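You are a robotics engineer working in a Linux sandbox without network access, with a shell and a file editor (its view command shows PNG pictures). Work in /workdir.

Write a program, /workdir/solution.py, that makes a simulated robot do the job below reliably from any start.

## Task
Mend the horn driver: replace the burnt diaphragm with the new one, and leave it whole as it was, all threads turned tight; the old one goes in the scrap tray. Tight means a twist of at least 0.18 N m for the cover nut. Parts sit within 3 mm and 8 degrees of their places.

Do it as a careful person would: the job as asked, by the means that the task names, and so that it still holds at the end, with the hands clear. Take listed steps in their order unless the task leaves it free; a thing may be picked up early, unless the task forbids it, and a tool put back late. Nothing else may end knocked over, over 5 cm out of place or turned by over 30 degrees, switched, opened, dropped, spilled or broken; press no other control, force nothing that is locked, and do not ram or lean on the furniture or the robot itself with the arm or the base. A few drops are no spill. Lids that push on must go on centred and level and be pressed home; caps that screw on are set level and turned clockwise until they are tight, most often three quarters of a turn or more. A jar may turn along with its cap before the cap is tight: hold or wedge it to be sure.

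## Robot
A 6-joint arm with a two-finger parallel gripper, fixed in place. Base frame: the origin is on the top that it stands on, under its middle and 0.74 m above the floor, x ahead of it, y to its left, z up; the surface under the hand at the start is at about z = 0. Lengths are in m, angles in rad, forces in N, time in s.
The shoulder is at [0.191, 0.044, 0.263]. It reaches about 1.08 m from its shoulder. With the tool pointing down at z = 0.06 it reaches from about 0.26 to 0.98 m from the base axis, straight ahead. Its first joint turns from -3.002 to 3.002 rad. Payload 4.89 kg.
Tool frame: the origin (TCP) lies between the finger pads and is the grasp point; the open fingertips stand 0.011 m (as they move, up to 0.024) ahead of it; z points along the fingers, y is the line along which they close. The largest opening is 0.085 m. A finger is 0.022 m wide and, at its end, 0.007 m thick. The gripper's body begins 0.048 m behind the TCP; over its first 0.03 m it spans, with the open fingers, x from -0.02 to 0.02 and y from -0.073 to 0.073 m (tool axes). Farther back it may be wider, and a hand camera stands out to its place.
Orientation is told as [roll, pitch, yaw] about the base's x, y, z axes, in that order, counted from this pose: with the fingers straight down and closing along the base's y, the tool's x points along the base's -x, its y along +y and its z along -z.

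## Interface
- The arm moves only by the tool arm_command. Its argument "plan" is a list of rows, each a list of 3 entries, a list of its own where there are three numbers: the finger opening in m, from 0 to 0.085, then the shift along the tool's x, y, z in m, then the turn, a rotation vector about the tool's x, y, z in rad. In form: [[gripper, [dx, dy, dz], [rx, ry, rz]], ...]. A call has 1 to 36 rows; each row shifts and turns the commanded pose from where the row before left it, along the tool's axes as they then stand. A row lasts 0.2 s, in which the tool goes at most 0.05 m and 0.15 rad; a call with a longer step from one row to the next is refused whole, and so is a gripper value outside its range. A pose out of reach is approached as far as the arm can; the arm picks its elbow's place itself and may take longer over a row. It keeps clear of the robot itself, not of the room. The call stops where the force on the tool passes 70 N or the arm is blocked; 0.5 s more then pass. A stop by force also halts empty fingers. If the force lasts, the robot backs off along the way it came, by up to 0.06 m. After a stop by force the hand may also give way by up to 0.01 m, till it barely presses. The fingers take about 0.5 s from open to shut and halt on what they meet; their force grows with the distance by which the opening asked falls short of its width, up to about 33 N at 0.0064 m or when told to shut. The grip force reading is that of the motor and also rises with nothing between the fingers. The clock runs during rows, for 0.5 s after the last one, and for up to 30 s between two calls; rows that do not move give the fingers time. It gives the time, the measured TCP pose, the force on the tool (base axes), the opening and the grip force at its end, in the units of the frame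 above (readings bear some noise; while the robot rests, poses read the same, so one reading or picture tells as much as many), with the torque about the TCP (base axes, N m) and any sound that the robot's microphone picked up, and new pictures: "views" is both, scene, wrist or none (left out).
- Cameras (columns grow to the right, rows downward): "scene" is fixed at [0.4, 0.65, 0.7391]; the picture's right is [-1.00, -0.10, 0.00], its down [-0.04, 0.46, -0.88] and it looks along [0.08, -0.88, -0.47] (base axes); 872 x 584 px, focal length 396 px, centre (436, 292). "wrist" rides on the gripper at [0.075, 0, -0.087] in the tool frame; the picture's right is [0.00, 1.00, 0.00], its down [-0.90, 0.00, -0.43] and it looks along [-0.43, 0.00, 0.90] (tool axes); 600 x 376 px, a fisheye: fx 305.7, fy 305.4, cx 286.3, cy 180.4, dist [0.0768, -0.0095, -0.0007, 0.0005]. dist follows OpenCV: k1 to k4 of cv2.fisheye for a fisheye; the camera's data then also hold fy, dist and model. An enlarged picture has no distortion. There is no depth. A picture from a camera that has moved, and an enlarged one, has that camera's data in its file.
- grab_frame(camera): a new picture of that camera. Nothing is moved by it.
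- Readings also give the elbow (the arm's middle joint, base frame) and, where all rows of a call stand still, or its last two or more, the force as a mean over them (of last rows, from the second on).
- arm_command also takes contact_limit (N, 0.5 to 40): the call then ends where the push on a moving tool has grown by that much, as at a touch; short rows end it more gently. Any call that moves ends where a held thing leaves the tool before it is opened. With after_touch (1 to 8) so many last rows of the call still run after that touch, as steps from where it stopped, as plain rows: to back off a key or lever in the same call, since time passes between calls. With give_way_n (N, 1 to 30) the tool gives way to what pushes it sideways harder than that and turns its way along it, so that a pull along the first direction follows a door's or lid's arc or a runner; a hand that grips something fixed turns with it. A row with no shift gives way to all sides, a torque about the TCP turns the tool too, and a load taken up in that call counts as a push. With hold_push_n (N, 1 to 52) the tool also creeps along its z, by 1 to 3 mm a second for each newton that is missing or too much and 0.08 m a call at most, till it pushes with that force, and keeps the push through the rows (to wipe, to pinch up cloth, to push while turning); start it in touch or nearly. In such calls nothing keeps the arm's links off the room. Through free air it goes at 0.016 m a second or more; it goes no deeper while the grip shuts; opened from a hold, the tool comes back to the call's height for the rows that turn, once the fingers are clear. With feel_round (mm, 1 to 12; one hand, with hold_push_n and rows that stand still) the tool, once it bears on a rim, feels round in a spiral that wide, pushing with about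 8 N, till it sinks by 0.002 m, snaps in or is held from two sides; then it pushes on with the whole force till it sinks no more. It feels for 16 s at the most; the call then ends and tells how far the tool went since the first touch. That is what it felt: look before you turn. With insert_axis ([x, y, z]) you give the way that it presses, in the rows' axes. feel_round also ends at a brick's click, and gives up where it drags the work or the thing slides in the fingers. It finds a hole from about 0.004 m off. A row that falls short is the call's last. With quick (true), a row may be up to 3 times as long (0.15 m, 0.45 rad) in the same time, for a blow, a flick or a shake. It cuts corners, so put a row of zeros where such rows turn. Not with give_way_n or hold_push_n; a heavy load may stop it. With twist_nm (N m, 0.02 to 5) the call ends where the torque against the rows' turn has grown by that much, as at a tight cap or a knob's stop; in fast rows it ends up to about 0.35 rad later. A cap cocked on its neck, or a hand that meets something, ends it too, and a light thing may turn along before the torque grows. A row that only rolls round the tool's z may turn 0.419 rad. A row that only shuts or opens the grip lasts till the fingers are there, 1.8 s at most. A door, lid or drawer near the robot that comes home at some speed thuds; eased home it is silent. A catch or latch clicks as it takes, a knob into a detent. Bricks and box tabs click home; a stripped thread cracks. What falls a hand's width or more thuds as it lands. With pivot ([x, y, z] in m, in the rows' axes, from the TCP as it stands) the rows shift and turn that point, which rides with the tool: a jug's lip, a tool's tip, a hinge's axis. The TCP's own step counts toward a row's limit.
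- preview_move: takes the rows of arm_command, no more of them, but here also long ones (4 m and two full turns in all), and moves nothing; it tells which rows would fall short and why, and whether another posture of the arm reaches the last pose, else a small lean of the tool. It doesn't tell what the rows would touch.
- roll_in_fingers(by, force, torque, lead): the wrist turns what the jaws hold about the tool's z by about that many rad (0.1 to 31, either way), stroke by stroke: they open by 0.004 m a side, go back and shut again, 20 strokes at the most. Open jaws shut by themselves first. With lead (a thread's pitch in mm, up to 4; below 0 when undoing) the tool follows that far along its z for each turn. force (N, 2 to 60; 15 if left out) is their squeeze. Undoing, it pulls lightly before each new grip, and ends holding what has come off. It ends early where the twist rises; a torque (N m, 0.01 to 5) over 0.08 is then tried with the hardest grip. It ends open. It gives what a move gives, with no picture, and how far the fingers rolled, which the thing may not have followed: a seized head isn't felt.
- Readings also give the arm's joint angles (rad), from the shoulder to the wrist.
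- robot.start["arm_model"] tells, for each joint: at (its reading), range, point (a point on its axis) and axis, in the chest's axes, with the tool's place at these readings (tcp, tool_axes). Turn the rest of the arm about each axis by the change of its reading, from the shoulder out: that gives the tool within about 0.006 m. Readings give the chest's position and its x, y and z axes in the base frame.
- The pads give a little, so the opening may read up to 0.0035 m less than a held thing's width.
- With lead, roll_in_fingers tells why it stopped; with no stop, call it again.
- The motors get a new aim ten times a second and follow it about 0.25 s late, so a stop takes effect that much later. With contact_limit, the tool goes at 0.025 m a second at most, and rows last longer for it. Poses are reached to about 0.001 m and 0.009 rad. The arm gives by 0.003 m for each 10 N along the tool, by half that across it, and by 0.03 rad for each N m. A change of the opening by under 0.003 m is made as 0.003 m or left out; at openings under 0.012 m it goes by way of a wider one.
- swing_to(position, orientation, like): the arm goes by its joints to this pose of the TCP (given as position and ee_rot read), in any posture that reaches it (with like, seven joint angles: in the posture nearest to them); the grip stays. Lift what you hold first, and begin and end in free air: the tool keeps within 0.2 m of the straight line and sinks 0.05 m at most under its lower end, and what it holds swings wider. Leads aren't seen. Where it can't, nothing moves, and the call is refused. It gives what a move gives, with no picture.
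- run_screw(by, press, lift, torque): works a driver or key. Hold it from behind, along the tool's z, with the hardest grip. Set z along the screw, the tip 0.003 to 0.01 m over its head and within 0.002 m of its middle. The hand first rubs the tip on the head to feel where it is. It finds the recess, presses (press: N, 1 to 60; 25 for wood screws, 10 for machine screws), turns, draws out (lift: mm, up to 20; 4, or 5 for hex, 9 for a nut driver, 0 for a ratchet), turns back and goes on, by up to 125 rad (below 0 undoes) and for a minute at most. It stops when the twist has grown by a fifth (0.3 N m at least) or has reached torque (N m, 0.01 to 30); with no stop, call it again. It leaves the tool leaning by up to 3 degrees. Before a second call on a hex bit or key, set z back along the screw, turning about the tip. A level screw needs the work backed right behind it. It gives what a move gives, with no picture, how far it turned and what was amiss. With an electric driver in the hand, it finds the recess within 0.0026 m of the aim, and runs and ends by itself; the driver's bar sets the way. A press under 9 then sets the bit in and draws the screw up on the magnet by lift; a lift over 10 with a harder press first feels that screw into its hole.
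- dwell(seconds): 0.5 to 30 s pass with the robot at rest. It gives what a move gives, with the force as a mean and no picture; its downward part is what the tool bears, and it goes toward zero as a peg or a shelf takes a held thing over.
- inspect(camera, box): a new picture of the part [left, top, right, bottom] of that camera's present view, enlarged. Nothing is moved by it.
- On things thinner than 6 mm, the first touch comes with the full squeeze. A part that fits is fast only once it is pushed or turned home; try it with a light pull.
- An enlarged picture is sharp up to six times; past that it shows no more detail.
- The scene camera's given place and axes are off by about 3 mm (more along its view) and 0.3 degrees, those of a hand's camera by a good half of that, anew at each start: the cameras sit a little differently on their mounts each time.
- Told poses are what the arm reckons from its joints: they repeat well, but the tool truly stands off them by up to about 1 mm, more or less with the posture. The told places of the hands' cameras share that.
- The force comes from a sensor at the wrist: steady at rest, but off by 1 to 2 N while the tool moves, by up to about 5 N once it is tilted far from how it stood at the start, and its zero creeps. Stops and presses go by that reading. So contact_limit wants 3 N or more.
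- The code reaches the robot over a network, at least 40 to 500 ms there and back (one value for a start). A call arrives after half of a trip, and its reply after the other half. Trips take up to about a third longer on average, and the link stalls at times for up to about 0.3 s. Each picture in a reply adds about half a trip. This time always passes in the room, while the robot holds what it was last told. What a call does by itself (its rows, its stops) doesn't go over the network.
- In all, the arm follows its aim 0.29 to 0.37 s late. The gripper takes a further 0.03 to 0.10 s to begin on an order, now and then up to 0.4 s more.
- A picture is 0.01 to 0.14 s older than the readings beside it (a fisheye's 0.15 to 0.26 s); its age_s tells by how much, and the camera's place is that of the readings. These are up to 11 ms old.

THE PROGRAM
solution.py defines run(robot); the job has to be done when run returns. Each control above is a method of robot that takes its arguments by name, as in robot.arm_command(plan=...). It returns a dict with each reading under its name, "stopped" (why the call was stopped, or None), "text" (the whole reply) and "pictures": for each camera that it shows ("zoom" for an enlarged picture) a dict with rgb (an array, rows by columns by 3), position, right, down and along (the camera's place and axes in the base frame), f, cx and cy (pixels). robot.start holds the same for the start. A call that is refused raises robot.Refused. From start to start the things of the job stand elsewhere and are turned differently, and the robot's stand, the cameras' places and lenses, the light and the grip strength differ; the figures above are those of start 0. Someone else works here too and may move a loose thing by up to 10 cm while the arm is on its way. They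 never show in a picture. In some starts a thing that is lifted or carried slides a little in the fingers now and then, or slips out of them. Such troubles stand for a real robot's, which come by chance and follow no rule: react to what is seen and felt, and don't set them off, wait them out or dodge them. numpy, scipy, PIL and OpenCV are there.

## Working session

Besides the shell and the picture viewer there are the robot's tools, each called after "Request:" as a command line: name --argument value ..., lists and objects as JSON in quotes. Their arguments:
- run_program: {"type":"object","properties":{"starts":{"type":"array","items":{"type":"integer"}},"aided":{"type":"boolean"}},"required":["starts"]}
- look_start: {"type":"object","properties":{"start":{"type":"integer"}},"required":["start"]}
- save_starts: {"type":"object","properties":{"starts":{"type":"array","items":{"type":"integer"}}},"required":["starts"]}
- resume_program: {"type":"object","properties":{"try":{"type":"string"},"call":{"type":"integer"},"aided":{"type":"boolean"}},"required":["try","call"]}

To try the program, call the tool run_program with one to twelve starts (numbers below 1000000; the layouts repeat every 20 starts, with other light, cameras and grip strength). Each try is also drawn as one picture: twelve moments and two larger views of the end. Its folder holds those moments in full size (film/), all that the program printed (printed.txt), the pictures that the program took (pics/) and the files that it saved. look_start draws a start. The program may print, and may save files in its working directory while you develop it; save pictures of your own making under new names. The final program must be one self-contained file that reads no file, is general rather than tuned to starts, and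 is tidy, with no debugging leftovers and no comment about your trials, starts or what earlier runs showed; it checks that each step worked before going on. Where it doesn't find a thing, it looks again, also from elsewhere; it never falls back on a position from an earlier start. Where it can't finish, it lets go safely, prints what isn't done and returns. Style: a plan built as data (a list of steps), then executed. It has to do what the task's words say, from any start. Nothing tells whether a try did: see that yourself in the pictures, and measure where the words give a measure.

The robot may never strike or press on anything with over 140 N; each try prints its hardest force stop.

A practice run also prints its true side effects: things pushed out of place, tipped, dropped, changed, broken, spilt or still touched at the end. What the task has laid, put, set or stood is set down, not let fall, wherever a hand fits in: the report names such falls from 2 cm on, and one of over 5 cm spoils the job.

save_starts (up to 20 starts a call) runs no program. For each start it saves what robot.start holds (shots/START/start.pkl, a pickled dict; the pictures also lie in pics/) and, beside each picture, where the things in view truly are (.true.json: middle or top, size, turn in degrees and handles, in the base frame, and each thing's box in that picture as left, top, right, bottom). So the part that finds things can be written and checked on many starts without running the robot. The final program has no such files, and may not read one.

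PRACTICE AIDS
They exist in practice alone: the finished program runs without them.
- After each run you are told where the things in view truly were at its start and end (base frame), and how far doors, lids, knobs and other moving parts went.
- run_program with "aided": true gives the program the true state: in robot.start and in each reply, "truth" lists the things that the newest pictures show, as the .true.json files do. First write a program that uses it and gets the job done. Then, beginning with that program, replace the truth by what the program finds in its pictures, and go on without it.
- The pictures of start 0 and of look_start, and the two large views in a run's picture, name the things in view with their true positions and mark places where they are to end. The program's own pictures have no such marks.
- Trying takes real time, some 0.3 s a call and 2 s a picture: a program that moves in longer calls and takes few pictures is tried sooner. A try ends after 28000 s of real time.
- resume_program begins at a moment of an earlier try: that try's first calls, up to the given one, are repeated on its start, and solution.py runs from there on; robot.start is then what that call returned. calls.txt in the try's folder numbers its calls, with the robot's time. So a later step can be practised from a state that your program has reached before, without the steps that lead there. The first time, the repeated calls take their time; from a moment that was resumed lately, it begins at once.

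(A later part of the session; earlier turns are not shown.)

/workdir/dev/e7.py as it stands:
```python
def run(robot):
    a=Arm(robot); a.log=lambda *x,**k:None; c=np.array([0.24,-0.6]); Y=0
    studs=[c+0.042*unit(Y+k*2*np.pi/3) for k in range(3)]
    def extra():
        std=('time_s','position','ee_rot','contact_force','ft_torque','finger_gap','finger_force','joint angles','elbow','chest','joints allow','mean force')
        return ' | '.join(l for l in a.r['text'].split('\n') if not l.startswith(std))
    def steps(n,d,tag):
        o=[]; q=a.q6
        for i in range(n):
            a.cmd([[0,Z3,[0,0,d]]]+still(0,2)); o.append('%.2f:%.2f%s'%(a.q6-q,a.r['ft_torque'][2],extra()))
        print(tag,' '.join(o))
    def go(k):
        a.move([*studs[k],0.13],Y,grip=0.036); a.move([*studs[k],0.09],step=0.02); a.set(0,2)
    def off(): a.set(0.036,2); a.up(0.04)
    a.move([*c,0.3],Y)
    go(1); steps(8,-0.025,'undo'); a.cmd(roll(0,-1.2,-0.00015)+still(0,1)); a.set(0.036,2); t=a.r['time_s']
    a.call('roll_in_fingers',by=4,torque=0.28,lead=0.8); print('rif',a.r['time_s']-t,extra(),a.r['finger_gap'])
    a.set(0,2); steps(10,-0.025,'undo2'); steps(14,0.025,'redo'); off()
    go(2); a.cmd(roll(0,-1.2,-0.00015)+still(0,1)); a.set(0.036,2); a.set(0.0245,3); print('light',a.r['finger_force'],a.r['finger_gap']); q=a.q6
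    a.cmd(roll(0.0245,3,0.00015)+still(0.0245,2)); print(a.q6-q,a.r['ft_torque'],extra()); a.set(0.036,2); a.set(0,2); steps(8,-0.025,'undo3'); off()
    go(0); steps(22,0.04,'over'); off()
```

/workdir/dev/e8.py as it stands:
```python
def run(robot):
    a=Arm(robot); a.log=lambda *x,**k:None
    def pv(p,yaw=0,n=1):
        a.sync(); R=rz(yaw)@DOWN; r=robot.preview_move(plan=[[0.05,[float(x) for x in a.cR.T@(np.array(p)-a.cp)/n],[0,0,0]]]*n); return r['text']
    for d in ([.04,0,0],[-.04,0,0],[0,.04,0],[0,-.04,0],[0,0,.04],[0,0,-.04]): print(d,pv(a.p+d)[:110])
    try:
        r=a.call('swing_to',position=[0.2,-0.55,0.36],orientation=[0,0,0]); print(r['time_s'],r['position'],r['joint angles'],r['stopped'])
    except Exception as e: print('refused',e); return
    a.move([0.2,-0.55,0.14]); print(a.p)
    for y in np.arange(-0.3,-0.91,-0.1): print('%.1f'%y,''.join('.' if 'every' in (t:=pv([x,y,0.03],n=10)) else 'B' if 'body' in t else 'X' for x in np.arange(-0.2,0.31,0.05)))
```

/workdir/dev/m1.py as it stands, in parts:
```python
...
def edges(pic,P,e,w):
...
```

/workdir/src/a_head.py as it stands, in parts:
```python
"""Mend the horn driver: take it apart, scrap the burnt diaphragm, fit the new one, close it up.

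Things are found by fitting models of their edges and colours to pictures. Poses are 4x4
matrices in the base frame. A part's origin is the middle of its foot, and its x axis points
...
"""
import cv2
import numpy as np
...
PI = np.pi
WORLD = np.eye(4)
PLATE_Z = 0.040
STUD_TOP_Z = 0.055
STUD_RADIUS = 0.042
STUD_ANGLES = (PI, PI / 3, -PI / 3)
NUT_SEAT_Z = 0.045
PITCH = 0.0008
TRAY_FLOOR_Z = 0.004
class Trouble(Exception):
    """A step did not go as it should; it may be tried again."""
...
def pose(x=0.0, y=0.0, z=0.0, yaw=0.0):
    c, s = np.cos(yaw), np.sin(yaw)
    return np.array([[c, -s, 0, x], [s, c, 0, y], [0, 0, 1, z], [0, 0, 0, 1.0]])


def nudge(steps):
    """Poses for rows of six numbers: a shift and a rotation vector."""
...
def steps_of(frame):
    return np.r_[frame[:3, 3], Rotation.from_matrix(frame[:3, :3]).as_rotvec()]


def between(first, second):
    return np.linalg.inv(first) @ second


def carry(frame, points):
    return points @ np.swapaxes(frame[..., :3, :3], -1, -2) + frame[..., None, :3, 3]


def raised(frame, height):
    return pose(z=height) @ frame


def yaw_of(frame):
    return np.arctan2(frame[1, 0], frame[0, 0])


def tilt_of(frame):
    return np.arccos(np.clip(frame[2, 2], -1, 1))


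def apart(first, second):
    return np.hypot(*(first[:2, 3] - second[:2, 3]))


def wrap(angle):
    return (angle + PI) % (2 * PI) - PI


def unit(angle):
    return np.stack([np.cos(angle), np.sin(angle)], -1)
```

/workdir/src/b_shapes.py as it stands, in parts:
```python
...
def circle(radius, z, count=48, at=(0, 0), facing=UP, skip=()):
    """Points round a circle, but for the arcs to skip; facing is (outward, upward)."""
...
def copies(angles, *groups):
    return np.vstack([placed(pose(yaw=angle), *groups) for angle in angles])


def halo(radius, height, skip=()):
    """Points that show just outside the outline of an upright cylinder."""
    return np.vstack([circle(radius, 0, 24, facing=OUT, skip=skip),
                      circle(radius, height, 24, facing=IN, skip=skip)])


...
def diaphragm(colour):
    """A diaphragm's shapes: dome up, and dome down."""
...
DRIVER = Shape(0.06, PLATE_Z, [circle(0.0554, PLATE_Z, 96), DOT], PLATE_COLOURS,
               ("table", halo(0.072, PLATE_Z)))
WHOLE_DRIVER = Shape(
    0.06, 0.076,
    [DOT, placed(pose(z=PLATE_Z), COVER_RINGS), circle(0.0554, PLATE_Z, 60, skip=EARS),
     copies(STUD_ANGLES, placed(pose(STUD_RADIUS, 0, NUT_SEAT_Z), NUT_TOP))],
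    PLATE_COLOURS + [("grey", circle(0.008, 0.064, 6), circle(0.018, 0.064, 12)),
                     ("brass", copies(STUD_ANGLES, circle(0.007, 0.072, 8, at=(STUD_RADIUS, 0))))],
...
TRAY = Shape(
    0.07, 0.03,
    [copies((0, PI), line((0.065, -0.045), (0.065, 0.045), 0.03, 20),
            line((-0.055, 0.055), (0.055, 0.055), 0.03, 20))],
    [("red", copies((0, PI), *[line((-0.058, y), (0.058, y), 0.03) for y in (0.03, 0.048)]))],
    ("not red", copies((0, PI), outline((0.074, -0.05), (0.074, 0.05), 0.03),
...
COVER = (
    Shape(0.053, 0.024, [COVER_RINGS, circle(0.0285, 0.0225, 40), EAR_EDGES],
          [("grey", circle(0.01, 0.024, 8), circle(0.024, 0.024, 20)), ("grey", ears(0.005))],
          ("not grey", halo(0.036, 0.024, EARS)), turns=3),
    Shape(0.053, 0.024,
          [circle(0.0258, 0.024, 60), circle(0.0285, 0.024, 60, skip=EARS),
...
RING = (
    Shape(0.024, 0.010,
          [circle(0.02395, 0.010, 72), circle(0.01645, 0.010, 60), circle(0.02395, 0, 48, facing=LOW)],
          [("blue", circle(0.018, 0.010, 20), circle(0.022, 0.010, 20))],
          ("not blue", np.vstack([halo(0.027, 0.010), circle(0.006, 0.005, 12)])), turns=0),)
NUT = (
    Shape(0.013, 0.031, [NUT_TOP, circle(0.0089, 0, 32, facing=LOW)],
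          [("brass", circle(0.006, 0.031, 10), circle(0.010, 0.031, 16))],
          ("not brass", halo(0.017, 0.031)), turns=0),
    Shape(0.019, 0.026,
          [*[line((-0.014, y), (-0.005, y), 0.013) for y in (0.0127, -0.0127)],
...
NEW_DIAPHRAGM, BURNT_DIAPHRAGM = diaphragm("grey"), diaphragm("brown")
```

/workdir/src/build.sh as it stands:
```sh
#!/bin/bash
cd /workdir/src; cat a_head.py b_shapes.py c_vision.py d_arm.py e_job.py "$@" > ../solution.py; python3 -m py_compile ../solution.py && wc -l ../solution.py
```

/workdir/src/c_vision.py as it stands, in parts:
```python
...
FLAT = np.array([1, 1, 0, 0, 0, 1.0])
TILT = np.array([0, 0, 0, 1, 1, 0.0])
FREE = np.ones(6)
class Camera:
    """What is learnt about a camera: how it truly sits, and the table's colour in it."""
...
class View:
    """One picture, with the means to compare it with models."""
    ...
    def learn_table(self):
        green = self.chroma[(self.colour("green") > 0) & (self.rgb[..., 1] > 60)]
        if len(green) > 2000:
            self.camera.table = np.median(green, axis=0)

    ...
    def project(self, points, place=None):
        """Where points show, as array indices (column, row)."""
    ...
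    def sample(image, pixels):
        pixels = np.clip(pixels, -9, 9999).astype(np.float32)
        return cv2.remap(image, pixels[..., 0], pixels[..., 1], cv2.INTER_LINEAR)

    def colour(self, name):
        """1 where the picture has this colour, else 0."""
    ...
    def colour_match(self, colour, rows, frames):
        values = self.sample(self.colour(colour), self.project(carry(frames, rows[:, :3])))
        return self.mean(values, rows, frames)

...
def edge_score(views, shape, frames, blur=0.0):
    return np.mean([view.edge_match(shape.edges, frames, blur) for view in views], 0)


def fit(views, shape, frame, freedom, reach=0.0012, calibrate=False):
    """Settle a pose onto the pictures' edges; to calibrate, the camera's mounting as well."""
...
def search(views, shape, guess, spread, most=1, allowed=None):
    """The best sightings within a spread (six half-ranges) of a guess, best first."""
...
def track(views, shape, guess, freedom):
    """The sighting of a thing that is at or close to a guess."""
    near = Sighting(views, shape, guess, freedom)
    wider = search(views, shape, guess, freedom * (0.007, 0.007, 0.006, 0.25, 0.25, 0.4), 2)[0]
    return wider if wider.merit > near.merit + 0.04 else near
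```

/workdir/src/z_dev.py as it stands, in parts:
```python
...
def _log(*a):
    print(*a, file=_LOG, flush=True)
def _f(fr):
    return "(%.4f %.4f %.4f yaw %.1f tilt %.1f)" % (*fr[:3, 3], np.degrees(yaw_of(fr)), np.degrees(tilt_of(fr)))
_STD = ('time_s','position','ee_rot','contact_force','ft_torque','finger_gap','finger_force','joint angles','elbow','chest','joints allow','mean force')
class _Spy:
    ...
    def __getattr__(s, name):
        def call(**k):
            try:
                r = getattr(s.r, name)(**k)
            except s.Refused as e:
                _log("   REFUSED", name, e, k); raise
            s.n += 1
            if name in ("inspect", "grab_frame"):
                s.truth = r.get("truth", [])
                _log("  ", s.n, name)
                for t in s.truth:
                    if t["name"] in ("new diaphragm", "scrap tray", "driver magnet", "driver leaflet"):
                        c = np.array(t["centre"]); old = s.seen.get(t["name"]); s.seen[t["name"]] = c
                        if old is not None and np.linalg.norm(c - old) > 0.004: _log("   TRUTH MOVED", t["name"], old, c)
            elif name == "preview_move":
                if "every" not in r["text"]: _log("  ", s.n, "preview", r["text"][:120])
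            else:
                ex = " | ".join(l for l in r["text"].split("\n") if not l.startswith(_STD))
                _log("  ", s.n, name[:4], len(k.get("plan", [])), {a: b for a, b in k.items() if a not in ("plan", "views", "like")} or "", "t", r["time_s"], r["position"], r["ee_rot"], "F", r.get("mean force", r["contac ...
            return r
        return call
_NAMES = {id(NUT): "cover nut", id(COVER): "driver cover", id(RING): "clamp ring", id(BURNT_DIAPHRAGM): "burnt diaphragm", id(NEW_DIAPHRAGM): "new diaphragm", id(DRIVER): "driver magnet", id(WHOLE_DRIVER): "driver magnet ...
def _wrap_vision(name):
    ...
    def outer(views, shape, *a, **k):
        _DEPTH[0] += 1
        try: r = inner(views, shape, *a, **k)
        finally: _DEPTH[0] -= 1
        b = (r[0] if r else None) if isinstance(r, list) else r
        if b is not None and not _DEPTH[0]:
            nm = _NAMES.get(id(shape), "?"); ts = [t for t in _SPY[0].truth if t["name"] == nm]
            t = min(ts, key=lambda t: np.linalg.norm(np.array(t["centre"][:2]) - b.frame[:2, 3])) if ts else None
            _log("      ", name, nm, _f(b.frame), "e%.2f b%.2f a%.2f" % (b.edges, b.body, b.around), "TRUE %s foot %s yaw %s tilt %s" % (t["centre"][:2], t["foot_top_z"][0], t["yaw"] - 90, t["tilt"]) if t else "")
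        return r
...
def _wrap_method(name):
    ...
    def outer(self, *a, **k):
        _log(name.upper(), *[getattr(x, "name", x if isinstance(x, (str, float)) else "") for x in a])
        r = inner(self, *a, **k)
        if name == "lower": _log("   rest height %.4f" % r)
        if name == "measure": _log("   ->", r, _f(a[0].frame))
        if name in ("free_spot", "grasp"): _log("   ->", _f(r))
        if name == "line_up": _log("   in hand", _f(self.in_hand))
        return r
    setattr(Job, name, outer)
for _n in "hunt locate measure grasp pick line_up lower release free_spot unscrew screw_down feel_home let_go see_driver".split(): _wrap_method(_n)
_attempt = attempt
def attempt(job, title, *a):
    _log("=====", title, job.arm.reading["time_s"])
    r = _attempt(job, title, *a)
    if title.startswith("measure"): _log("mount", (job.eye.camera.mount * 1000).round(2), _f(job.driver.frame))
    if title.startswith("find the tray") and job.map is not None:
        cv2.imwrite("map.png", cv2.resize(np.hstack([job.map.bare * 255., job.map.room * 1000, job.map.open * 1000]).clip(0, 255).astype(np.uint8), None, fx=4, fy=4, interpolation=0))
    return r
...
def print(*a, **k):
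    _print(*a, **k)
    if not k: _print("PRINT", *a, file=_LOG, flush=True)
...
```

View /tmp/a.png

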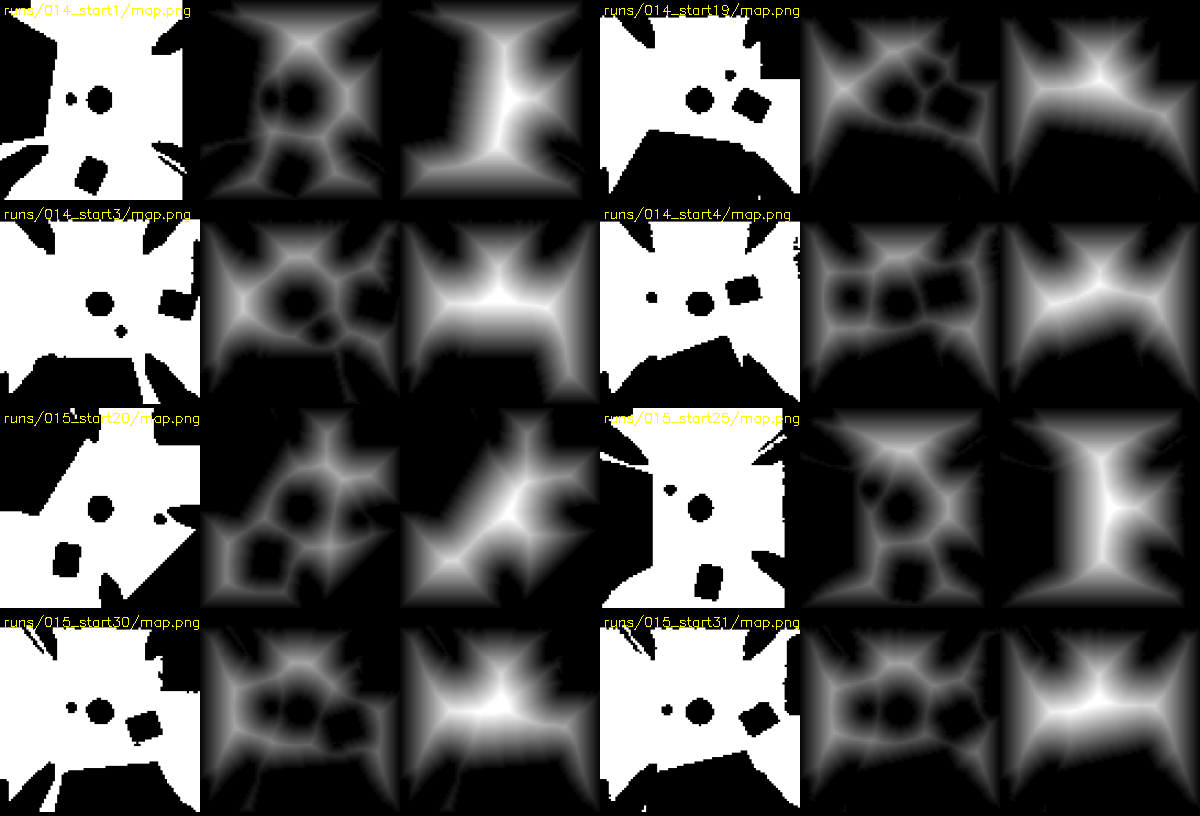

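```bash
cd /workdir && mkdir -p old && cp -r src old/src_v1 && cat > src/d_arm.py <<'E'
# ---------------------------------------------------------------- the arm

WIDE_OPEN = 0.085
WRIST_LIMIT = 2.98
TOOL_SIGNS = (1, -1, -1)


def finger_reach(opening):
    """How far the fingertips stand ahead of the grasp point."""
    return 0.024 - 0.013 * (opening / WIDE_OPEN) ** 2.5


class Slipped(Trouble):
    """The held part has left the fingers."""


class Arm:
    """Moves the hand (z up, x toward its camera). Rows are gathered, then sent together."""

    def __init__(self, robot):
        start = robot.start
        self.robot, self.rows, self.load = robot, [], None
        self.note(start)
        self.aim, self.opening = self.hand, min(self.gap, WIDE_OPEN)
        self.axis = np.add(start["chest position"], start["arm_model"]["point"][0])[:2]
        (radius, bearing), first = self.polar(self.hand), start["joint angles"][0]
        self.offset = radius * np.sin(bearing - first)
        self.roll_zero = self.roll - first + yaw_of(self.hand)

    def note(self, reading):
        self.reading, self.gap = reading, reading["finger_gap"]
        self.roll = reading["joint angles"][6]
        self.hand = pose(*reading["position"])
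        self.hand[:3, :3] = Rotation.from_euler("xyz", reading["ee_rot"]).as_matrix()
        self.hand = self.hand @ pose(yaw=PI)

    def call(self, control, **arguments):
        try:
            return getattr(self.robot, control)(**arguments)
        except self.robot.Refused as refusal:
            raise Trouble(f"{control} was refused: {refusal}") from refusal

    def command(self, control, **arguments):
        """Use a control that moves the hand by itself, and go on from where it ends."""
        self.note(self.call(control, **arguments))
        self.aim = self.hand

    def polar(self, frame):
        x, y = frame[:2, 3] - self.axis
        return np.array([np.hypot(x, y), np.arctan2(y, x)])

    def joints_at(self, frame):
        """The first joint's angle and the wrist's roll, with the hand upright in this pose."""
        radius, bearing = self.polar(frame)
        first = bearing - np.arcsin(np.clip(self.offset / radius, -1, 1))
        return np.array([first, wrap(first - yaw_of(frame) + self.roll_zero)])

    def row(self, step):
        step = np.r_[np.round(step[:3], 4), np.round(step[3:], 3)]
        self.aim = self.aim @ nudge(step)
        self.rows.append([self.opening, *(step.reshape(2, 3) * TOOL_SIGNS).tolist()])
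        return self

    def wait(self, count=1):
        for _ in range(count):
            self.row(np.zeros(6))
        return self

    def fingers(self, opening):
        self.opening = round(float(min(opening, WIDE_OPEN)), 4)
        return self.wait()

    def glide(self, goal, pace=0.04):
        start, way = self.aim, steps_of(between(self.aim, goal))
        shift, turn = np.linalg.norm(way.reshape(2, 3), axis=1)
        if shift > 1e-4 or turn > 1e-3:
            count = int(np.ceil(max(shift / pace, turn / 0.14)))
            for share in np.linspace(0, 1, count + 1)[1:]:
                self.row(steps_of(between(self.aim, start @ nudge(way * share))))
        return self

    def lift(self, height, pace=0.015):
        return self.glide(raised(self.aim, height), pace)

    def spin(self, angle, rise=0.0):
        """Roll anticlockwise about the fingers' axis, rising along it meanwhile."""
        count = int(np.ceil(abs(angle) / 0.415))
        for lift in np.diff(np.round(np.linspace(0, rise, count + 1), 4)):
            self.row(np.array([0, 0, lift, 0, 0, angle / count]))
        return self

    def send(self, **options):
        """Run the gathered rows. True if they ended at a touch or twist that was asked for."""
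        rows, self.rows = self.rows, []
        end, self.aim = self.aim, self.hand
        for first in range(0, len(rows), 36):
            self.command("arm_command", plan=rows[first:first + 36], views="none", **options)
            stop = self.reading["stopped"] or ""
            lost = self.load and ("left the tool" in stop or self.gap < self.load - 0.003)
            short = "out of reach" in self.reading["text"]
            if stop or lost or short:
                if "row's line" not in stop:
                    self.command("dwell", seconds=0.5)
                if lost:
                    raise Slipped("the part left the fingers")
                if short or not options:
                    raise Trouble(stop or "a pose is out of reach")
                return True
        self.aim = end @ nudge(0.3 * steps_of(between(end, self.hand)))
        return False

    def settle(self, goal):
        """Correct the hand's pose by its readings."""
        for _ in range(3):
            miss = steps_of(between(self.hand, goal))
            if np.all(np.abs(miss) < (0.0004, 0.0004, 0.001, 0.008, 0.008, 0.01)):
                return
            self.aim = self.aim @ nudge(0.5 * steps_of(between(self.aim, self.hand)))
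            self.glide(goal, 0.01).wait().send()

    def route(self, goal, floor):
        """Poses that lead up, round the base and down; floor(places) is the least height there."""
        start, way = self.aim, steps_of(between(self.aim, goal))
        if np.hypot(*way[:2]) < 0.005 and np.linalg.norm(way[3:]) < 0.3:
            return [goal]
        swing, roll = self.joints_at(goal) - self.joints_at(start)
        turn = swing - roll
        share = np.linspace(0, 1, int(max(apart(start, goal) / 0.019, abs(turn) / 0.13)) + 2)
        radius, bearing = np.linspace(self.polar(start), self.polar(goal), len(share)).T
        places = self.axis + radius[:, None] * unit(bearing)
        spans = np.linalg.norm(places[:, None] - places, axis=2)
        level = start[2, 3] if start[2, 3] > 0.19 else min(start[2, 3], goal[2, 3])
        heights = np.maximum((floor(places) - spans).max(1), level)
        return [pose(*place, z, yaw_of(start) + turn * part)
                for place, z, part in zip(places, heights, share)] + [goal]

    def travel(self, goal, floor):
        *way, goal = self.route(goal, floor)
        pace = 0.028 if self.load else 0.045
        for index, frame in enumerate(way):
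            corner = index in (0, len(way) - 1) and abs(frame[2, 3] - goal[2, 3]) > 0.005
            self.glide(frame, pace).wait(int(corner))
        self.glide(goal, pace).wait(2).send()

    def reaches(self, goal, floor, then=()):
        """Whether the way to a goal, and on to further poses, is within the arm's reach."""
        way = self.route(goal, floor)
        way = [self.aim] + way[:-2:4] + way[-2:] + list(then)
        plan = [[self.opening, *(steps_of(between(*pair)).reshape(2, 3) * TOOL_SIGNS).tolist()]
                for pair in zip(way, way[1:])]
        return "every row is in reach" in self.call("preview_move", plan=plan)["text"]

    def stand(self, over, z, floor):
        """Look down on a place; where that is out of reach, turn the hand and stand back."""
        for back in (0, 0.25 * z, 0.45 * z):
            for turn in (0, PI / 2, -PI / 2, PI):
                goal = levelled(over, z) @ pose(yaw=turn) @ pose(back)
                if self.reaches(goal, floor):
                    return self.travel(goal, floor)
        raise Trouble("no place to look from is in reach")


class Eye:
    """The camera on the hand."""

    def __init__(self, arm):
        self.arm, self.camera = arm, Camera()
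        self.first = View(arm.robot.start["pictures"]["wrist"], self.camera)
        self.seat = between(arm.hand, self.first.told)

    def wide(self):
        return View(self.arm.call("grab_frame", camera="wrist")["pictures"]["wrist"], self.camera)

    def zoom(self, frame, shape, margin=0.008):
        """An enlarged picture of a thing at this pose."""
        rim = carry(frame, halo(shape.radius + margin, shape.height)[:, :3])
        pixels = self.first.project(rim, self.arm.hand @ self.seat)
        size = np.array(self.first.rgb.shape[1::-1])
        middle = np.clip((pixels.min(0) + pixels.max(0)) / 2, 0, size)
        half = max(np.ptp(pixels, axis=0).max() / 2, 40)
        box = np.r_[np.maximum(middle - half, 0), np.minimum(middle + half, size)].astype(int)
        reply = self.arm.call("inspect", camera="wrist", box=box.tolist())
        return View(reply["pictures"]["zoom"], self.camera)


class TableMap:
    """Where the table has been seen to be bare.

    room is each cell's distance from anything else; open leaves small things out of account.
    """

    CELL = 0.01

    def __init__(self):
        axis = np.arange(-120, 121) * self.CELL
        self.places = np.stack(np.meshgrid(axis, axis, indexing="ij"), -1)
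        self.bare = np.zeros(self.places.shape[:2], np.uint8)
        self.room = self.open = np.zeros(self.bare.shape)

    def distances(self, frame):
        return np.linalg.norm(self.places - frame[:2, 3], axis=2)

    def add(self, view):
        pixels = view.project(np.dstack([self.places, np.zeros(self.bare.shape)]))
        table = view.sample(cv2.medianBlur(view.colour("table"), 5), pixels) > 0.5
        self.bare |= table & (self.distances(view.told) < 0.75)
        _, labels, stats, _ = cv2.connectedComponentsWithStats(1 - self.bare, connectivity=4)
        small = stats[labels, cv2.CC_STAT_AREA] * self.CELL ** 2 < 0.03
        self.room, self.open = (cv2.distanceTransform(mask, cv2.DIST_L2, 5) * self.CELL
                                for mask in (self.bare, self.bare | small))

    def block(self, frame):
        self.room = np.minimum(self.room, self.distances(frame))

    def open_at(self, places):
        cells = np.round((places - self.places[0, 0]) / self.CELL).astype(int)
        return self.open[tuple(np.clip(cells, 0, len(self.open) - 1).T)]

E
python3 - <<'E'
p='/workdir/src/a_head.py'; s=open(p).read()
s=s.replace('''def yaw_of(frame):
''','''def levelled(frame, z):
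    return pose(*frame[:2, 3], z, yaw_of(frame))


def pitched(angle):
    return nudge((0, 0, 0, 0, angle, 0))


def yaw_of(frame):
''')
open(p,'w').write(s)
E
cat > src/e_job.py <<'E'
# ---------------------------------------------------------------- the job

LOOK_Z, SEARCH_Z, HIGH_Z = 0.135, 0.2, 0.36
LOW_THINGS_Z = 0.033
THREAD_Z = 0.0503
STROKE = 2 * WRIST_LIMIT
TIGHT_NM = 0.28
PAD_DEPTH = 0.016
CAMERA_UP_LIMIT, CAMERA_DOWN_LIMIT = -1.15, 0.71
STUDS = copies(STUD_ANGLES, *[circle(0.0025, z, 6, at=(STUD_RADIUS, 0)) for z in (0.047, STUD_TOP_Z)])


class Thing:
    """Something on the table, and where it was last seen. Its first shape is the upright one."""

    def __init__(self, name, shapes):
        self.name, self.shapes, self.shape, self.frame = name, shapes, shapes[0], None

    def points(self, frame=None):
        return carry(self.frame if frame is None else frame, self.shape.edges[:, :3])


class Part(Thing):
    """A part of the driver.

    seat is its pose on the driver, lead the height from which it is lowered onto that, grip_z
    the height of the grasp point over its foot, and squeeze the opening asked for to hold it.
    """

    def __init__(self, name, shapes, seat, lead, width, grip_z, squeeze=0.0, beneath=None):
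        super().__init__(name, shapes)
        self.seat, self.lead, self.width, self.grip_z = seat, lead, width, grip_z
        self.squeeze, self.beneath = squeeze, beneath
        self.opening, self.threaded = width + 0.010, shapes is NUT
        self.tried = self.tight = self.lost = False


def make_parts():
    on_plate = pose(z=PLATE_Z)
    parts = [Part(f"nut {number}", NUT, pose(*STUD_RADIUS * unit(angle), NUT_SEAT_Z),
                  0.014, 0.026, 0.0455) for number, angle in enumerate(STUD_ANGLES, 1)]
    parts += [Part("cover", COVER, on_plate, 0.024, 0.057, 0.0295, beneath="clamp ring"),
              Part("clamp ring", RING, pose(z=0.05), 0.011, 0.048, 0.023, beneath="new diaphragm"),
              Part("burnt diaphragm", BURNT_DIAPHRAGM, on_plate, 0.017, 0.048, 0.023, 0.043),
              Part("new diaphragm", NEW_DIAPHRAGM, on_plate, 0.017, 0.048, 0.023, 0.043)]
    return {part.name: part for part in parts}


def best_rest(lean):
    """The most upright way to set a part down, and the hand's pitch for it.

    lean is the hand's pitch with the part upright. A part that cannot be righted at once is
    stood on its side first.
    """
    for rest in (0, PI / 2, -PI / 2, PI):
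        if CAMERA_UP_LIMIT < wrap(lean + rest) < CAMERA_DOWN_LIMIT:
            return rest, wrap(lean + rest)


class Job:
    def __init__(self, robot):
        self.arm = Arm(robot)
        self.eye, self.map, self.parts = Eye(self.arm), TableMap(), make_parts()
        self.driver, self.tray = Thing("driver", [DRIVER]), Thing("scrap tray", [TRAY])
        self.held = self.in_hand = None

    # ------------------------------------------------------------ where things are

    def others(self, thing):
        return [part for part in self.parts.values()
                if part.frame is not None and part not in (thing, self.held)]

    def obstacles(self, part):
        """Points on all the small things but this part."""
        return np.vstack([thing.points() for thing in self.others(part) + [self.driver, self.tray]
                          if thing.frame is not None] + [carry(self.driver.frame, STUDS[:, :3])])

    def on_driver(self, frame):
        return apart(frame, self.driver.frame) < 0.07 and frame[2, 3] > 0.025

    def in_tray(self, part):
        middle = between(self.tray.frame, part.frame @ pose(z=part.shape.height / 2))[:3, 3]
        return np.all(np.abs(middle) < (0.045, 0.035, 0.018))

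    def stud_under(self, part):
        """The stud that a nut is on, or None."""
        for angle in STUD_ANGLES:
            stud = self.driver.frame @ pose(*STUD_RADIUS * unit(angle))
            if (part.threaded and apart(stud, part.frame) < 0.003 and tilt_of(part.frame) < 0.2
                    and PLATE_Z < part.frame[2, 3] < STUD_TOP_Z - 0.001):
                return stud
        return None

    def seated(self, part):
        miss, turns = between(self.driver.frame @ part.seat, part.frame), part.shape.turns
        return (np.hypot(*miss[:2, 3]) < 0.002 and abs(miss[2, 3]) < 0.0012
                and tilt_of(miss) < 0.04 and abs(wrap(yaw_of(miss) * turns)) <= 0.09 * turns)

    def parked(self, part):
        return (abs(part.frame[2, 3]) < 0.002 and tilt_of(part.frame) < 0.05
                and apart(part.frame, self.driver.frame) > 0.075 + part.shape.radius)

    def moved(self, thing, frame):
        """Note a thing's new pose; what lies on the driver has gone along with it."""
        if thing is self.driver:
            for part in self.others(thing):
                if self.on_driver(part.frame):
                    part.frame = frame @ between(thing.frame, part.frame)
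        thing.frame = frame

    def floor(self, places):
        """How high the hand has to be over these places to pass with what it holds."""
        points, hang, span = self.obstacles(None), 0.034, 0.07
        if self.held:
            hang = max(0.024, -self.held.points(self.in_hand)[:, 2].min())
        near = np.linalg.norm(places[:, None] - points[:, :2], axis=2) < span
        return np.maximum((near * points[:, 2]).max(1), LOW_THINGS_Z) + hang + 0.008

    # ------------------------------------------------------------ looking

    def may_lie(self, thing):
        """A test of places: a part lies on the open table, and not where its like is."""
        def allowed(places):
            good = self.map.open_at(places) > 0.01
            for other in (self.driver, self.tray):
                if other.frame is not None:
                    good |= np.linalg.norm(places - other.frame[:2, 3], axis=1) < 0.08
            for other in self.others(thing):
                if other.shape is thing.shape:
                    good &= np.linalg.norm(places - other.frame[:2, 3], axis=1) > 0.018
            return good
        return allowed if isinstance(thing, Part) else None

    def overview(self, over):
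        """A wide picture from high above a place; it adds to the map of the table."""
        self.arm.fingers(WIDE_OPEN).stand(over, HIGH_Z, lambda places: HIGH_Z)
        view = self.eye.wide()
        view.learn_table()
        self.map.add(view)
        return view

    def scan(self, view, thing, shapes, near):
        """A thing's pose on the table from a wide picture, made sure of by an enlarged one."""
        tipped = np.array([0, 0, 0.003, 0.25, 0.25, 0])
        leads = [lead for shape in shapes for lead in search(
            [view], shape, levelled(near, 0), (0.45, 0.45, 0, 0, 0, PI), 5, self.may_lie(thing))]
        for lead in sorted(leads, key=lambda lead: -lead.merit)[:3]:
            shape = lead.shape
            close = self.eye.zoom(lead.frame, shape, 0.02)
            spread = (0.008, 0.008, 0, 0, 0, PI) + tipped * (shape is not shapes[0])
            seen = search([close], shape, lead.frame, spread)[0]
            beside = halo(1.3 * shape.radius + 0.004, shape.height)
            if seen.sure and close.colour_match("table", beside, seen.frame[None])[0] > 0.4:
                return seen.frame @ shape.rest
        return None

    def hunt(self, thing, shapes, leads):
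        """Look for a thing from above: over each lead, and then from all round the first."""
        stands = [lead @ pose(yaw=turn) for turn in (0, PI) for lead in leads]
        stands += [leads[0] @ pose(yaw=angle) @ pose(reach)
                   for reach in (0.15, 0.4) for angle in np.arange(0.5, 6) * PI / 3]
        for stand in stands:
            with suppress(Trouble):
                frame = self.scan(self.overview(stand), thing, shapes, stand)
                if frame is not None:
                    return frame
        raise Trouble(f"the {thing.name} was not found")

    def follow(self, thing, least=0.45):
        """Measure the driver or the tray again from where the hand is; True if it is there."""
        seen = track([self.eye.zoom(thing.frame, thing.shape)], thing.shape, thing.frame, FLAT)
        if seen.edges > least:
            self.moved(thing, seen.frame)
        return seen.edges > least

    def visit(self, thing):
        """Look at the driver or the tray from close by; where it isn't, search for it."""
        for _ in range(3):
            self.arm.stand(levelled(thing.frame, 0) @ self.heading(thing), LOOK_Z, self.floor)
            if self.follow(thing):
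                return
            self.moved(thing, self.hunt(thing, thing.shapes, [thing.frame]))
        raise Trouble(f"the {thing.name} is not seen well enough")

    def heading(self, thing):
        return pose(yaw=yaw_of(self.driver.frame) - yaw_of(thing.frame))

    def adopt(self, part, seen, views):
        """Take a sighting as a part's pose, made exact by what the part rests on."""
        part.frame, part.lost = seen.frame @ seen.shape.rest, False
        stud, z = self.stud_under(part), part.frame[2, 3]
        if stud is not None:
            part.frame = fit(views, part.shape, levelled(stud, z), 1 - FLAT - TILT)
        elif tilt_of(part.frame) < 0.045:
            levels = [part.seat[2, 3], PLATE_Z] if self.on_driver(part.frame) else [
                TRAY_FLOOR_Z if self.in_tray(part) else 0.0]
            for level in levels:
                if abs(level - z) < (0.0012 if level > 0.01 else 0.0025):
                    part.frame = fit(views, part.shape, levelled(part.frame, level), FLAT)

    def measure(self, part):
        """Measure a part that is about where it was last seen; True if it is there."""
        view = self.eye.zoom(part.frame, part.shape)
        seen = track([view], part.shape, part.frame, FREE)
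        if seen.sure:
            self.adopt(part, seen, [view])
        return seen.sure

    def rummage(self, part, near):
        """Look from two sides for a part that may lie any way up; True if it is found."""
        views = []
        for turn in (0, PI / 2):
            over = pose(*near[:2, 3], 0, yaw_of(self.arm.aim) + turn)
            self.arm.fingers(WIDE_OPEN).stand(over, SEARCH_Z, self.floor)
            views.append(self.eye.zoom(over, DRIVER, 0.065))
        found = [seen for shape in part.shapes for seen in search(
            views, shape, raised(over, 0.033), (0.095, 0.095, 0.036, 0.9, 0.9, PI), 4,
            self.may_lie(part)) if seen.sure]
        if found:
            self.adopt(part, max(found, key=lambda seen: seen.merit), views)
        return bool(found)

    def locate(self, part):
        """Look at a part from close by; where it isn't, search for it."""
        for _ in range(4):
            if not part.lost:
                self.arm.fingers(max(part.opening, 0.05))
                if self.on_driver(part.frame):
                    self.visit(self.driver)
                else:
                    self.arm.travel(self.grasp(part) @ pose(z=0.06), self.floor)
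                if self.measure(part):
                    return
            part.lost, last = True, levelled(part.frame, 0)
            if not (self.rummage(part, last) or self.rummage(part, self.driver.frame)):
                self.rummage(part, self.hunt(part, part.shapes, [last]))
            if not part.lost and tilt_of(part.frame) > 0.1:
                return
        raise Trouble(f"the {part.name} is not seen well enough")

    # ------------------------------------------------------------ choosing the hand's pose

    def risks(self, part, points, hands):
        """For poses of the hand: how much it crowds these points, big things and the table."""
        x, y, z = np.moveaxis(carry(np.linalg.inv(hands), points), -1, 0)
        side, tip = part.opening / 2, finger_reach(part.width)
        depth = np.zeros(len(hands))
        for middle, half, inner, outer, start in (
                (0, 0.011, side, side + 0.007, -tip),  # fingers
                (0, 0.02, side, side + 0.03, 0.02),  # knuckles
                (0, 0.02, -1, 0.073, 0.048),  # body
                (0.05, 0.05, -1, 0.025, 0.062),  # camera
                (0, 0.045, -1, 0.045, 0.08), (0, 0.065, -1, 0.065, 0.17)):  # flange, wrist
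            inside = [half - abs(x - middle), abs(y) - inner, outer - abs(y), z - start]
            depth = np.maximum(depth, np.min(inside, 0).max(1) + 0.003)
        camera, wrist = np.moveaxis(carry(hands, np.array([(0.1, 0, 0.06), (0, 0, 0.242)])), 1, 0)
        out = wrist[:, :2] - self.arm.axis
        outward = (hands[:, :2, 2] * out).sum(1) / np.linalg.norm(out, axis=1)
        forearm_z = wrist[:, 2] + 0.1 * outward / np.hypot(outward, hands[:, 2, 2])
        rolls = np.array([self.arm.joints_at(hand)[1] for hand in hands])
        return (2000 * depth + 200 * np.maximum(0.14 - forearm_z, 0) + 9 * (abs(rolls) > 2.8)
                + 20 * np.maximum(0.08 - self.map.open_at(camera[:, :2]), 0)
                + 300 * np.maximum(0.14 - self.map.open_at(wrist[:, :2]), 0) * (wrist[:, 2] < 0.25))

    def grasp(self, part):
        """The hand's pose for taking a part across its round side.

        It is in reach and clear of other things, and lets a fallen part be turned upright.
        """
        frame, tip, hands, costs = part.frame, finger_reach(part.width), [], []
        uphill = np.arctan2(frame[2, 1], frame[2, 0]) if np.hypot(*frame[2, :2]) > 0.1 else 0
        lowest = max(part.points()[:, 2].min(), 0) + 0.0015
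        for turn in uphill + np.arange(12) * PI / 6:
            waist = frame @ pose(z=part.grip_z - PAD_DEPTH, yaw=turn)
            upright = np.arctan2(waist[2, 0], waist[2, 2])
            for lean in [0] + [upright + pitch for pitch in (0, 0.15, -0.15, 0.3, -0.3, 0.5, 0.7)]:
                hand = waist @ pitched(lean) @ pose(z=PAD_DEPTH)
                if tilt_of(hand) < CAMERA_DOWN_LIMIT + 0.03:
                    corners = [(x, y * part.opening / 2, -tip) for x in (0.011, -0.011) for y in (1, -1)]
                    hands.append(raised(hand, max(lowest - carry(hand, np.array(corners))[:, 2].min(), 0)))
                    rest, pitch = best_rest(lean)
                    later = self.arm.joints_at(self.driver.frame @ pose(yaw=turn))[1]
                    costs.append(10 * abs(rest) + 4 * abs(pitch) + 3 * tilt_of(hand) + 5 * abs(hand[2, 1])
                                 + 0.3 * (turn != 0) + 0.3 * abs(np.sin(turn)) + 3 * (abs(later) > 2.8))
        costs += self.risks(part, np.vstack([self.obstacles(part), part.points()]), np.array(hands))
        for index in np.argsort(costs)[:40]:
            if self.arm.reaches(hands[index] @ pose(z=0.06), self.floor, [hands[index]]):
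                return hands[index]
        raise Trouble(f"the {part.name} is out of reach")

    def free_spot(self, part):
        """A pose on the bare table for the held part: near, roomy and well within reach."""
        lean = -np.arctan2(self.in_hand[0, 2], self.in_hand[2, 2])
        rest = best_rest(lean)[0]
        lie = pitched(rest) @ pose(yaw=yaw_of(pitched(lean) @ self.in_hand))
        lie = raised(lie, -part.points(lie)[:, 2].min())
        good = self.map.room > part.shape.radius + 0.035
        for other in self.others(part) + [self.driver, self.tray]:
            gap = 0.045 if isinstance(other, Part) else 0.06
            good &= self.map.distances(other.frame) > other.shape.radius + part.shape.radius + gap
        cost = (self.map.distances(self.driver.frame) + self.map.distances(self.arm.hand) / 2
                - 1.5 * np.minimum(self.map.open, 0.18))
        turns, points, choices = wrap(np.arange(12) * PI / 6), self.obstacles(part), []
        while good.any() and len(choices) < 60:
            spots = np.array([pose(*self.map.places[good][cost[good].argmin()], 0,
                                   yaw_of(self.arm.hand) + turn) @ lie for turn in turns])
            hands = spots @ np.linalg.inv(self.in_hand)
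            risks = 0.3 * abs(turns) + 10 * cost[good].min() + self.risks(part, points, hands)
            if rest:
                next_grasp = np.linalg.inv(lie)[:3, :3], pitched(CAMERA_DOWN_LIMIT)[:3, :3]
                hands[:, :3, :3] = spots[:, :3, :3] @ next_grasp[0] @ next_grasp[1]
                risks += self.risks(part, points, hands)
            choices.append((risks.min(), spots[risks.argmin()]))
            good &= self.map.distances(spots[0]) > 0.03
        for _, spot in sorted(choices, key=lambda choice: choice[0]):
            hand = spot @ np.linalg.inv(self.in_hand)
            around = [pose(*0.06 * unit(angle), 0.08) @ hand for angle in np.arange(4) * PI / 2]
            if self.arm.reaches(raised(hand, 0.03), self.floor, [hand] + around):
                return spot
        raise Trouble(f"there is no room for the {part.name}")

    def tray_spot(self):
        """A place in the tray, counted from the tray, that the held part can be brought to."""
        inward = -self.tray.frame[:2, 3] / np.hypot(*self.tray.frame[:2, 3])
        for shift in (0, 0.012, -0.012):
            for turn in (0, PI / 2, -PI / 2, PI):
                spot = pose(*self.tray.frame[:2, 3] + shift * inward, TRAY_FLOOR_Z,
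                            yaw_of(self.driver.frame) + turn)
                hand = spot @ np.linalg.inv(self.in_hand)
                if self.arm.reaches(raised(hand, 0.04), self.floor, [hand]):
                    return between(self.tray.frame, spot)
        raise Trouble("the tray is out of reach")

    # ------------------------------------------------------------ handling

    def check_grip(self, part):
        if abs(self.arm.gap - part.width) > 0.003:
            raise Trouble(f"the {part.name} is not between the fingers")

    def pick(self, part):
        """Take a part that has just been located, off its thread if it is on one."""
        arm, hand = self.arm, self.grasp(part)
        top = part.points(between(hand, part.frame))[:, 2].max()
        above = hand @ pose(z=min(top + 0.032, 0.055))
        arm.fingers(part.opening).travel(above, self.floor)
        arm.settle(above)
        if arm.glide(hand, 0.004).send(contact_limit=6) and between(hand, arm.hand)[2, 3] > 0.003:
            raise Trouble(f"the fingers met something on the way to the {part.name}")
        arm.fingers(part.squeeze).wait(2).send()
        self.check_grip(part)
        self.in_hand = between(arm.hand, part.frame)
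        if self.stud_under(part) is not None:
            self.unscrew(part)
        self.held, arm.load = part, part.width
        arm.lift(0.024, 0.006).send()

    def line_up(self, target, exact):
        """Bring the held part to a pose, allowing for how it sits in the fingers."""
        arm, part = self.arm, self.held
        near_enough = np.array([0.0005, 0.0005, 0.002, 0.015, 0.015, 0.014]) * (1 if exact else 5)
        for _ in range(4):
            guess = arm.hand @ self.in_hand
            view = self.eye.zoom(guess, part.shape)
            seen = track([view], part.shape, guess, FREE)
            if not seen.sure:
                seen = search([view], part.shape, guess, (0.012, 0.012, 0.012, 0.7, 0.7, 0.8), 4)[0]
            if not seen.sure:
                if exact:
                    raise Trouble(f"the {part.name} is not seen well in the fingers")
                return
            self.in_hand = between(arm.hand, seen.frame)
            if exact and tilt_of(self.in_hand) > 0.12:
                raise Trouble(f"the {part.name} sits askew in the fingers")
            if np.all(np.abs(steps_of(between(target, seen.frame))) < near_enough):
                return
            arm.settle(target @ np.linalg.inv(self.in_hand))

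    def lower(self, base, place, lead):
        """Carry the held part to a place on a base (None: the table) and lower it till it touches.

        Returns how far above that place it came to rest.
        """
        arm, target = self.arm, base.frame @ place if base else place
        arm.travel(raised(target, lead) @ np.linalg.inv(self.in_hand), self.floor)
        if base:
            if not self.follow(base, 0.28):
                raise Trouble(f"the {base.name} is not where it was")
            target = base.frame @ place
        if tilt_of(self.in_hand) < 0.5:
            self.line_up(raised(target, lead), exact=base is self.driver)
        height = (arm.hand @ self.in_hand)[2, 3] - target[2, 3]
        arm.lift(-height - 0.003, 0.002).send(contact_limit=4)
        return (arm.hand @ self.in_hand)[2, 3] - target[2, 3]

    def release(self):
        arm, part = self.arm, self.held
        part.frame = arm.hand @ self.in_hand
        self.held = arm.load = None
        arm.fingers(part.opening).wait().glide(arm.aim @ pose(z=0.03), 0.015).lift(0.01).send()

    def park(self):
        """Set the held part down on the table."""
        for _ in range(3):
            spot, tipped = self.free_spot(self.held), tilt_of(self.in_hand) > 0.3
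            if self.lower(None, spot, 0.025 if tipped else 0.012) < (0.014 if tipped else 0.006):
                return self.release()
            self.map.block(spot)
            self.arm.lift(0.02).send()
        raise Trouble(f"something is in the way of the {self.held.name}")

    def feel_home(self, place):
        """Feel for the studs with a part that has come down on them."""
        arm, part = self.arm, self.held
        if part.squeeze == 0:
            arm.wait(10).send(hold_push_n=8, feel_round=3)
            arm.aim = arm.hand
        if (arm.hand @ self.in_hand)[2, 3] - place[2, 3] > 0.002:
            raise Trouble(f"the {part.name} does not go down to its place")

    # ------------------------------------------------------------ threads

    def regrip(self, nut, roll):
        """Let go of a nut on its stud, roll the wrist to this reading, and grip again."""
        self.arm.fingers(nut.opening).spin(self.arm.roll - roll).wait().fingers(0)

    def comes_free(self):
        """Try the gripped nut with a light pull."""
        arm = self.arm
        arm.wait(3).send()
        before = arm.reading["mean force"][2]
        arm.lift(0.002).wait(3).send()
        if arm.reading["mean force"][2] > before - 3:
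            return True
        arm.lift(-0.002).wait().send()
        return False

    def unscrew(self, nut):
        needed = (THREAD_Z - nut.frame[2, 3]) / PITCH * 2 * PI
        nut.tight = False
        for strokes in range(12):
            if strokes * STROKE > needed - 4 and self.comes_free():
                self.in_hand = pose(z=-nut.grip_z)
                return
            self.regrip(nut, WRIST_LIMIT)
            self.arm.spin(STROKE, STROKE / (2 * PI) * PITCH).wait().send()
            self.check_grip(nut)
        raise Trouble(f"the {nut.name} does not come off")

    def screw_down(self, nut):
        """Start the held nut on its thread, run it down and tighten it."""
        arm, stud = self.arm, self.driver.frame @ nut.seat
        start, axis = arm.aim, levelled(arm.hand @ self.in_hand, 0)
        for angle in np.linspace(0, min(WRIST_LIMIT - arm.roll, 2.5), 19)[1:]:
            arm.glide(axis @ pose(z=-angle / (2 * PI) * PITCH, yaw=-angle) @ between(axis, start))
        arm.send()
        self.held = arm.load = None
        nut.frame = levelled(stud, THREAD_Z)
        upright = pose(*stud[:2, 3], THREAD_Z + nut.grip_z, yaw_of(arm.aim))
        arm.fingers(nut.opening).glide(upright, 0.005).send()
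        arm.settle(upright)
        for _ in range(9):
            self.regrip(nut, -WRIST_LIMIT)
            arm.send()
            self.check_grip(nut)
            snug = arm.spin(-STROKE, -STROKE / (2 * PI) * PITCH).wait().send(twist_nm=0.15)
            if snug or arm.hand[2, 3] < NUT_SEAT_Z + nut.grip_z - 0.0005:
                break
        arm.fingers(nut.opening).wait().send()
        arm.command("roll_in_fingers", by=9, torque=TIGHT_NM, lead=PITCH * 1000)
        nut.frame, nut.tight = stud, "torque asked" in arm.reading["text"]
        arm.fingers(max(arm.gap, nut.opening)).lift(0.03).send()

    # ------------------------------------------------------------ the steps of the plan

    def find_driver(self):
        arm = self.arm
        views = (View(arm.robot.start["pictures"]["scene"], Camera()), self.eye.first)
        leads = [lead for view in views for lead in search(
            [view], WHOLE_DRIVER, WORLD, (1, 1, 0, 0, 0, PI), 4,
            lambda places: np.abs(np.hypot(*places.T) - 0.6) < 0.35)]
        leads = [lead.frame for lead in sorted(leads, key=lambda lead: -lead.merit)[:3]]
        with suppress(Trouble):
            arm.glide(levelled(arm.aim, HIGH_Z)).send()
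        for goal in (levelled(lead, HIGH_Z) for lead in leads):
            if arm.reaches(goal, lambda places: HIGH_Z):
                break
            with suppress(Trouble):
                arm.command("swing_to", position=goal[:3, 3].tolist(), like=arm.reading["joint angles"],
                            orientation=[0, 0, float(wrap(yaw_of(goal) + PI))])
                break
        self.driver.frame = self.hunt(self.driver, [WHOLE_DRIVER], leads + [arm.hand])

    def survey(self):
        """Map the table round the driver, and find the tray and the new diaphragm."""
        wanted = (self.tray, self.parts["new diaphragm"])
        for turn in (0, 2 * PI / 3, -2 * PI / 3):
            view = self.overview(self.driver.frame @ pose(yaw=turn))
            for thing in wanted:
                if thing.frame is None:
                    thing.frame = self.scan(view, thing, [thing.shape], self.driver.frame)
        for thing in wanted:
            if thing.frame is None:
                thing.frame = self.hunt(thing, thing.shapes, [self.driver.frame])

    def calibrate(self):
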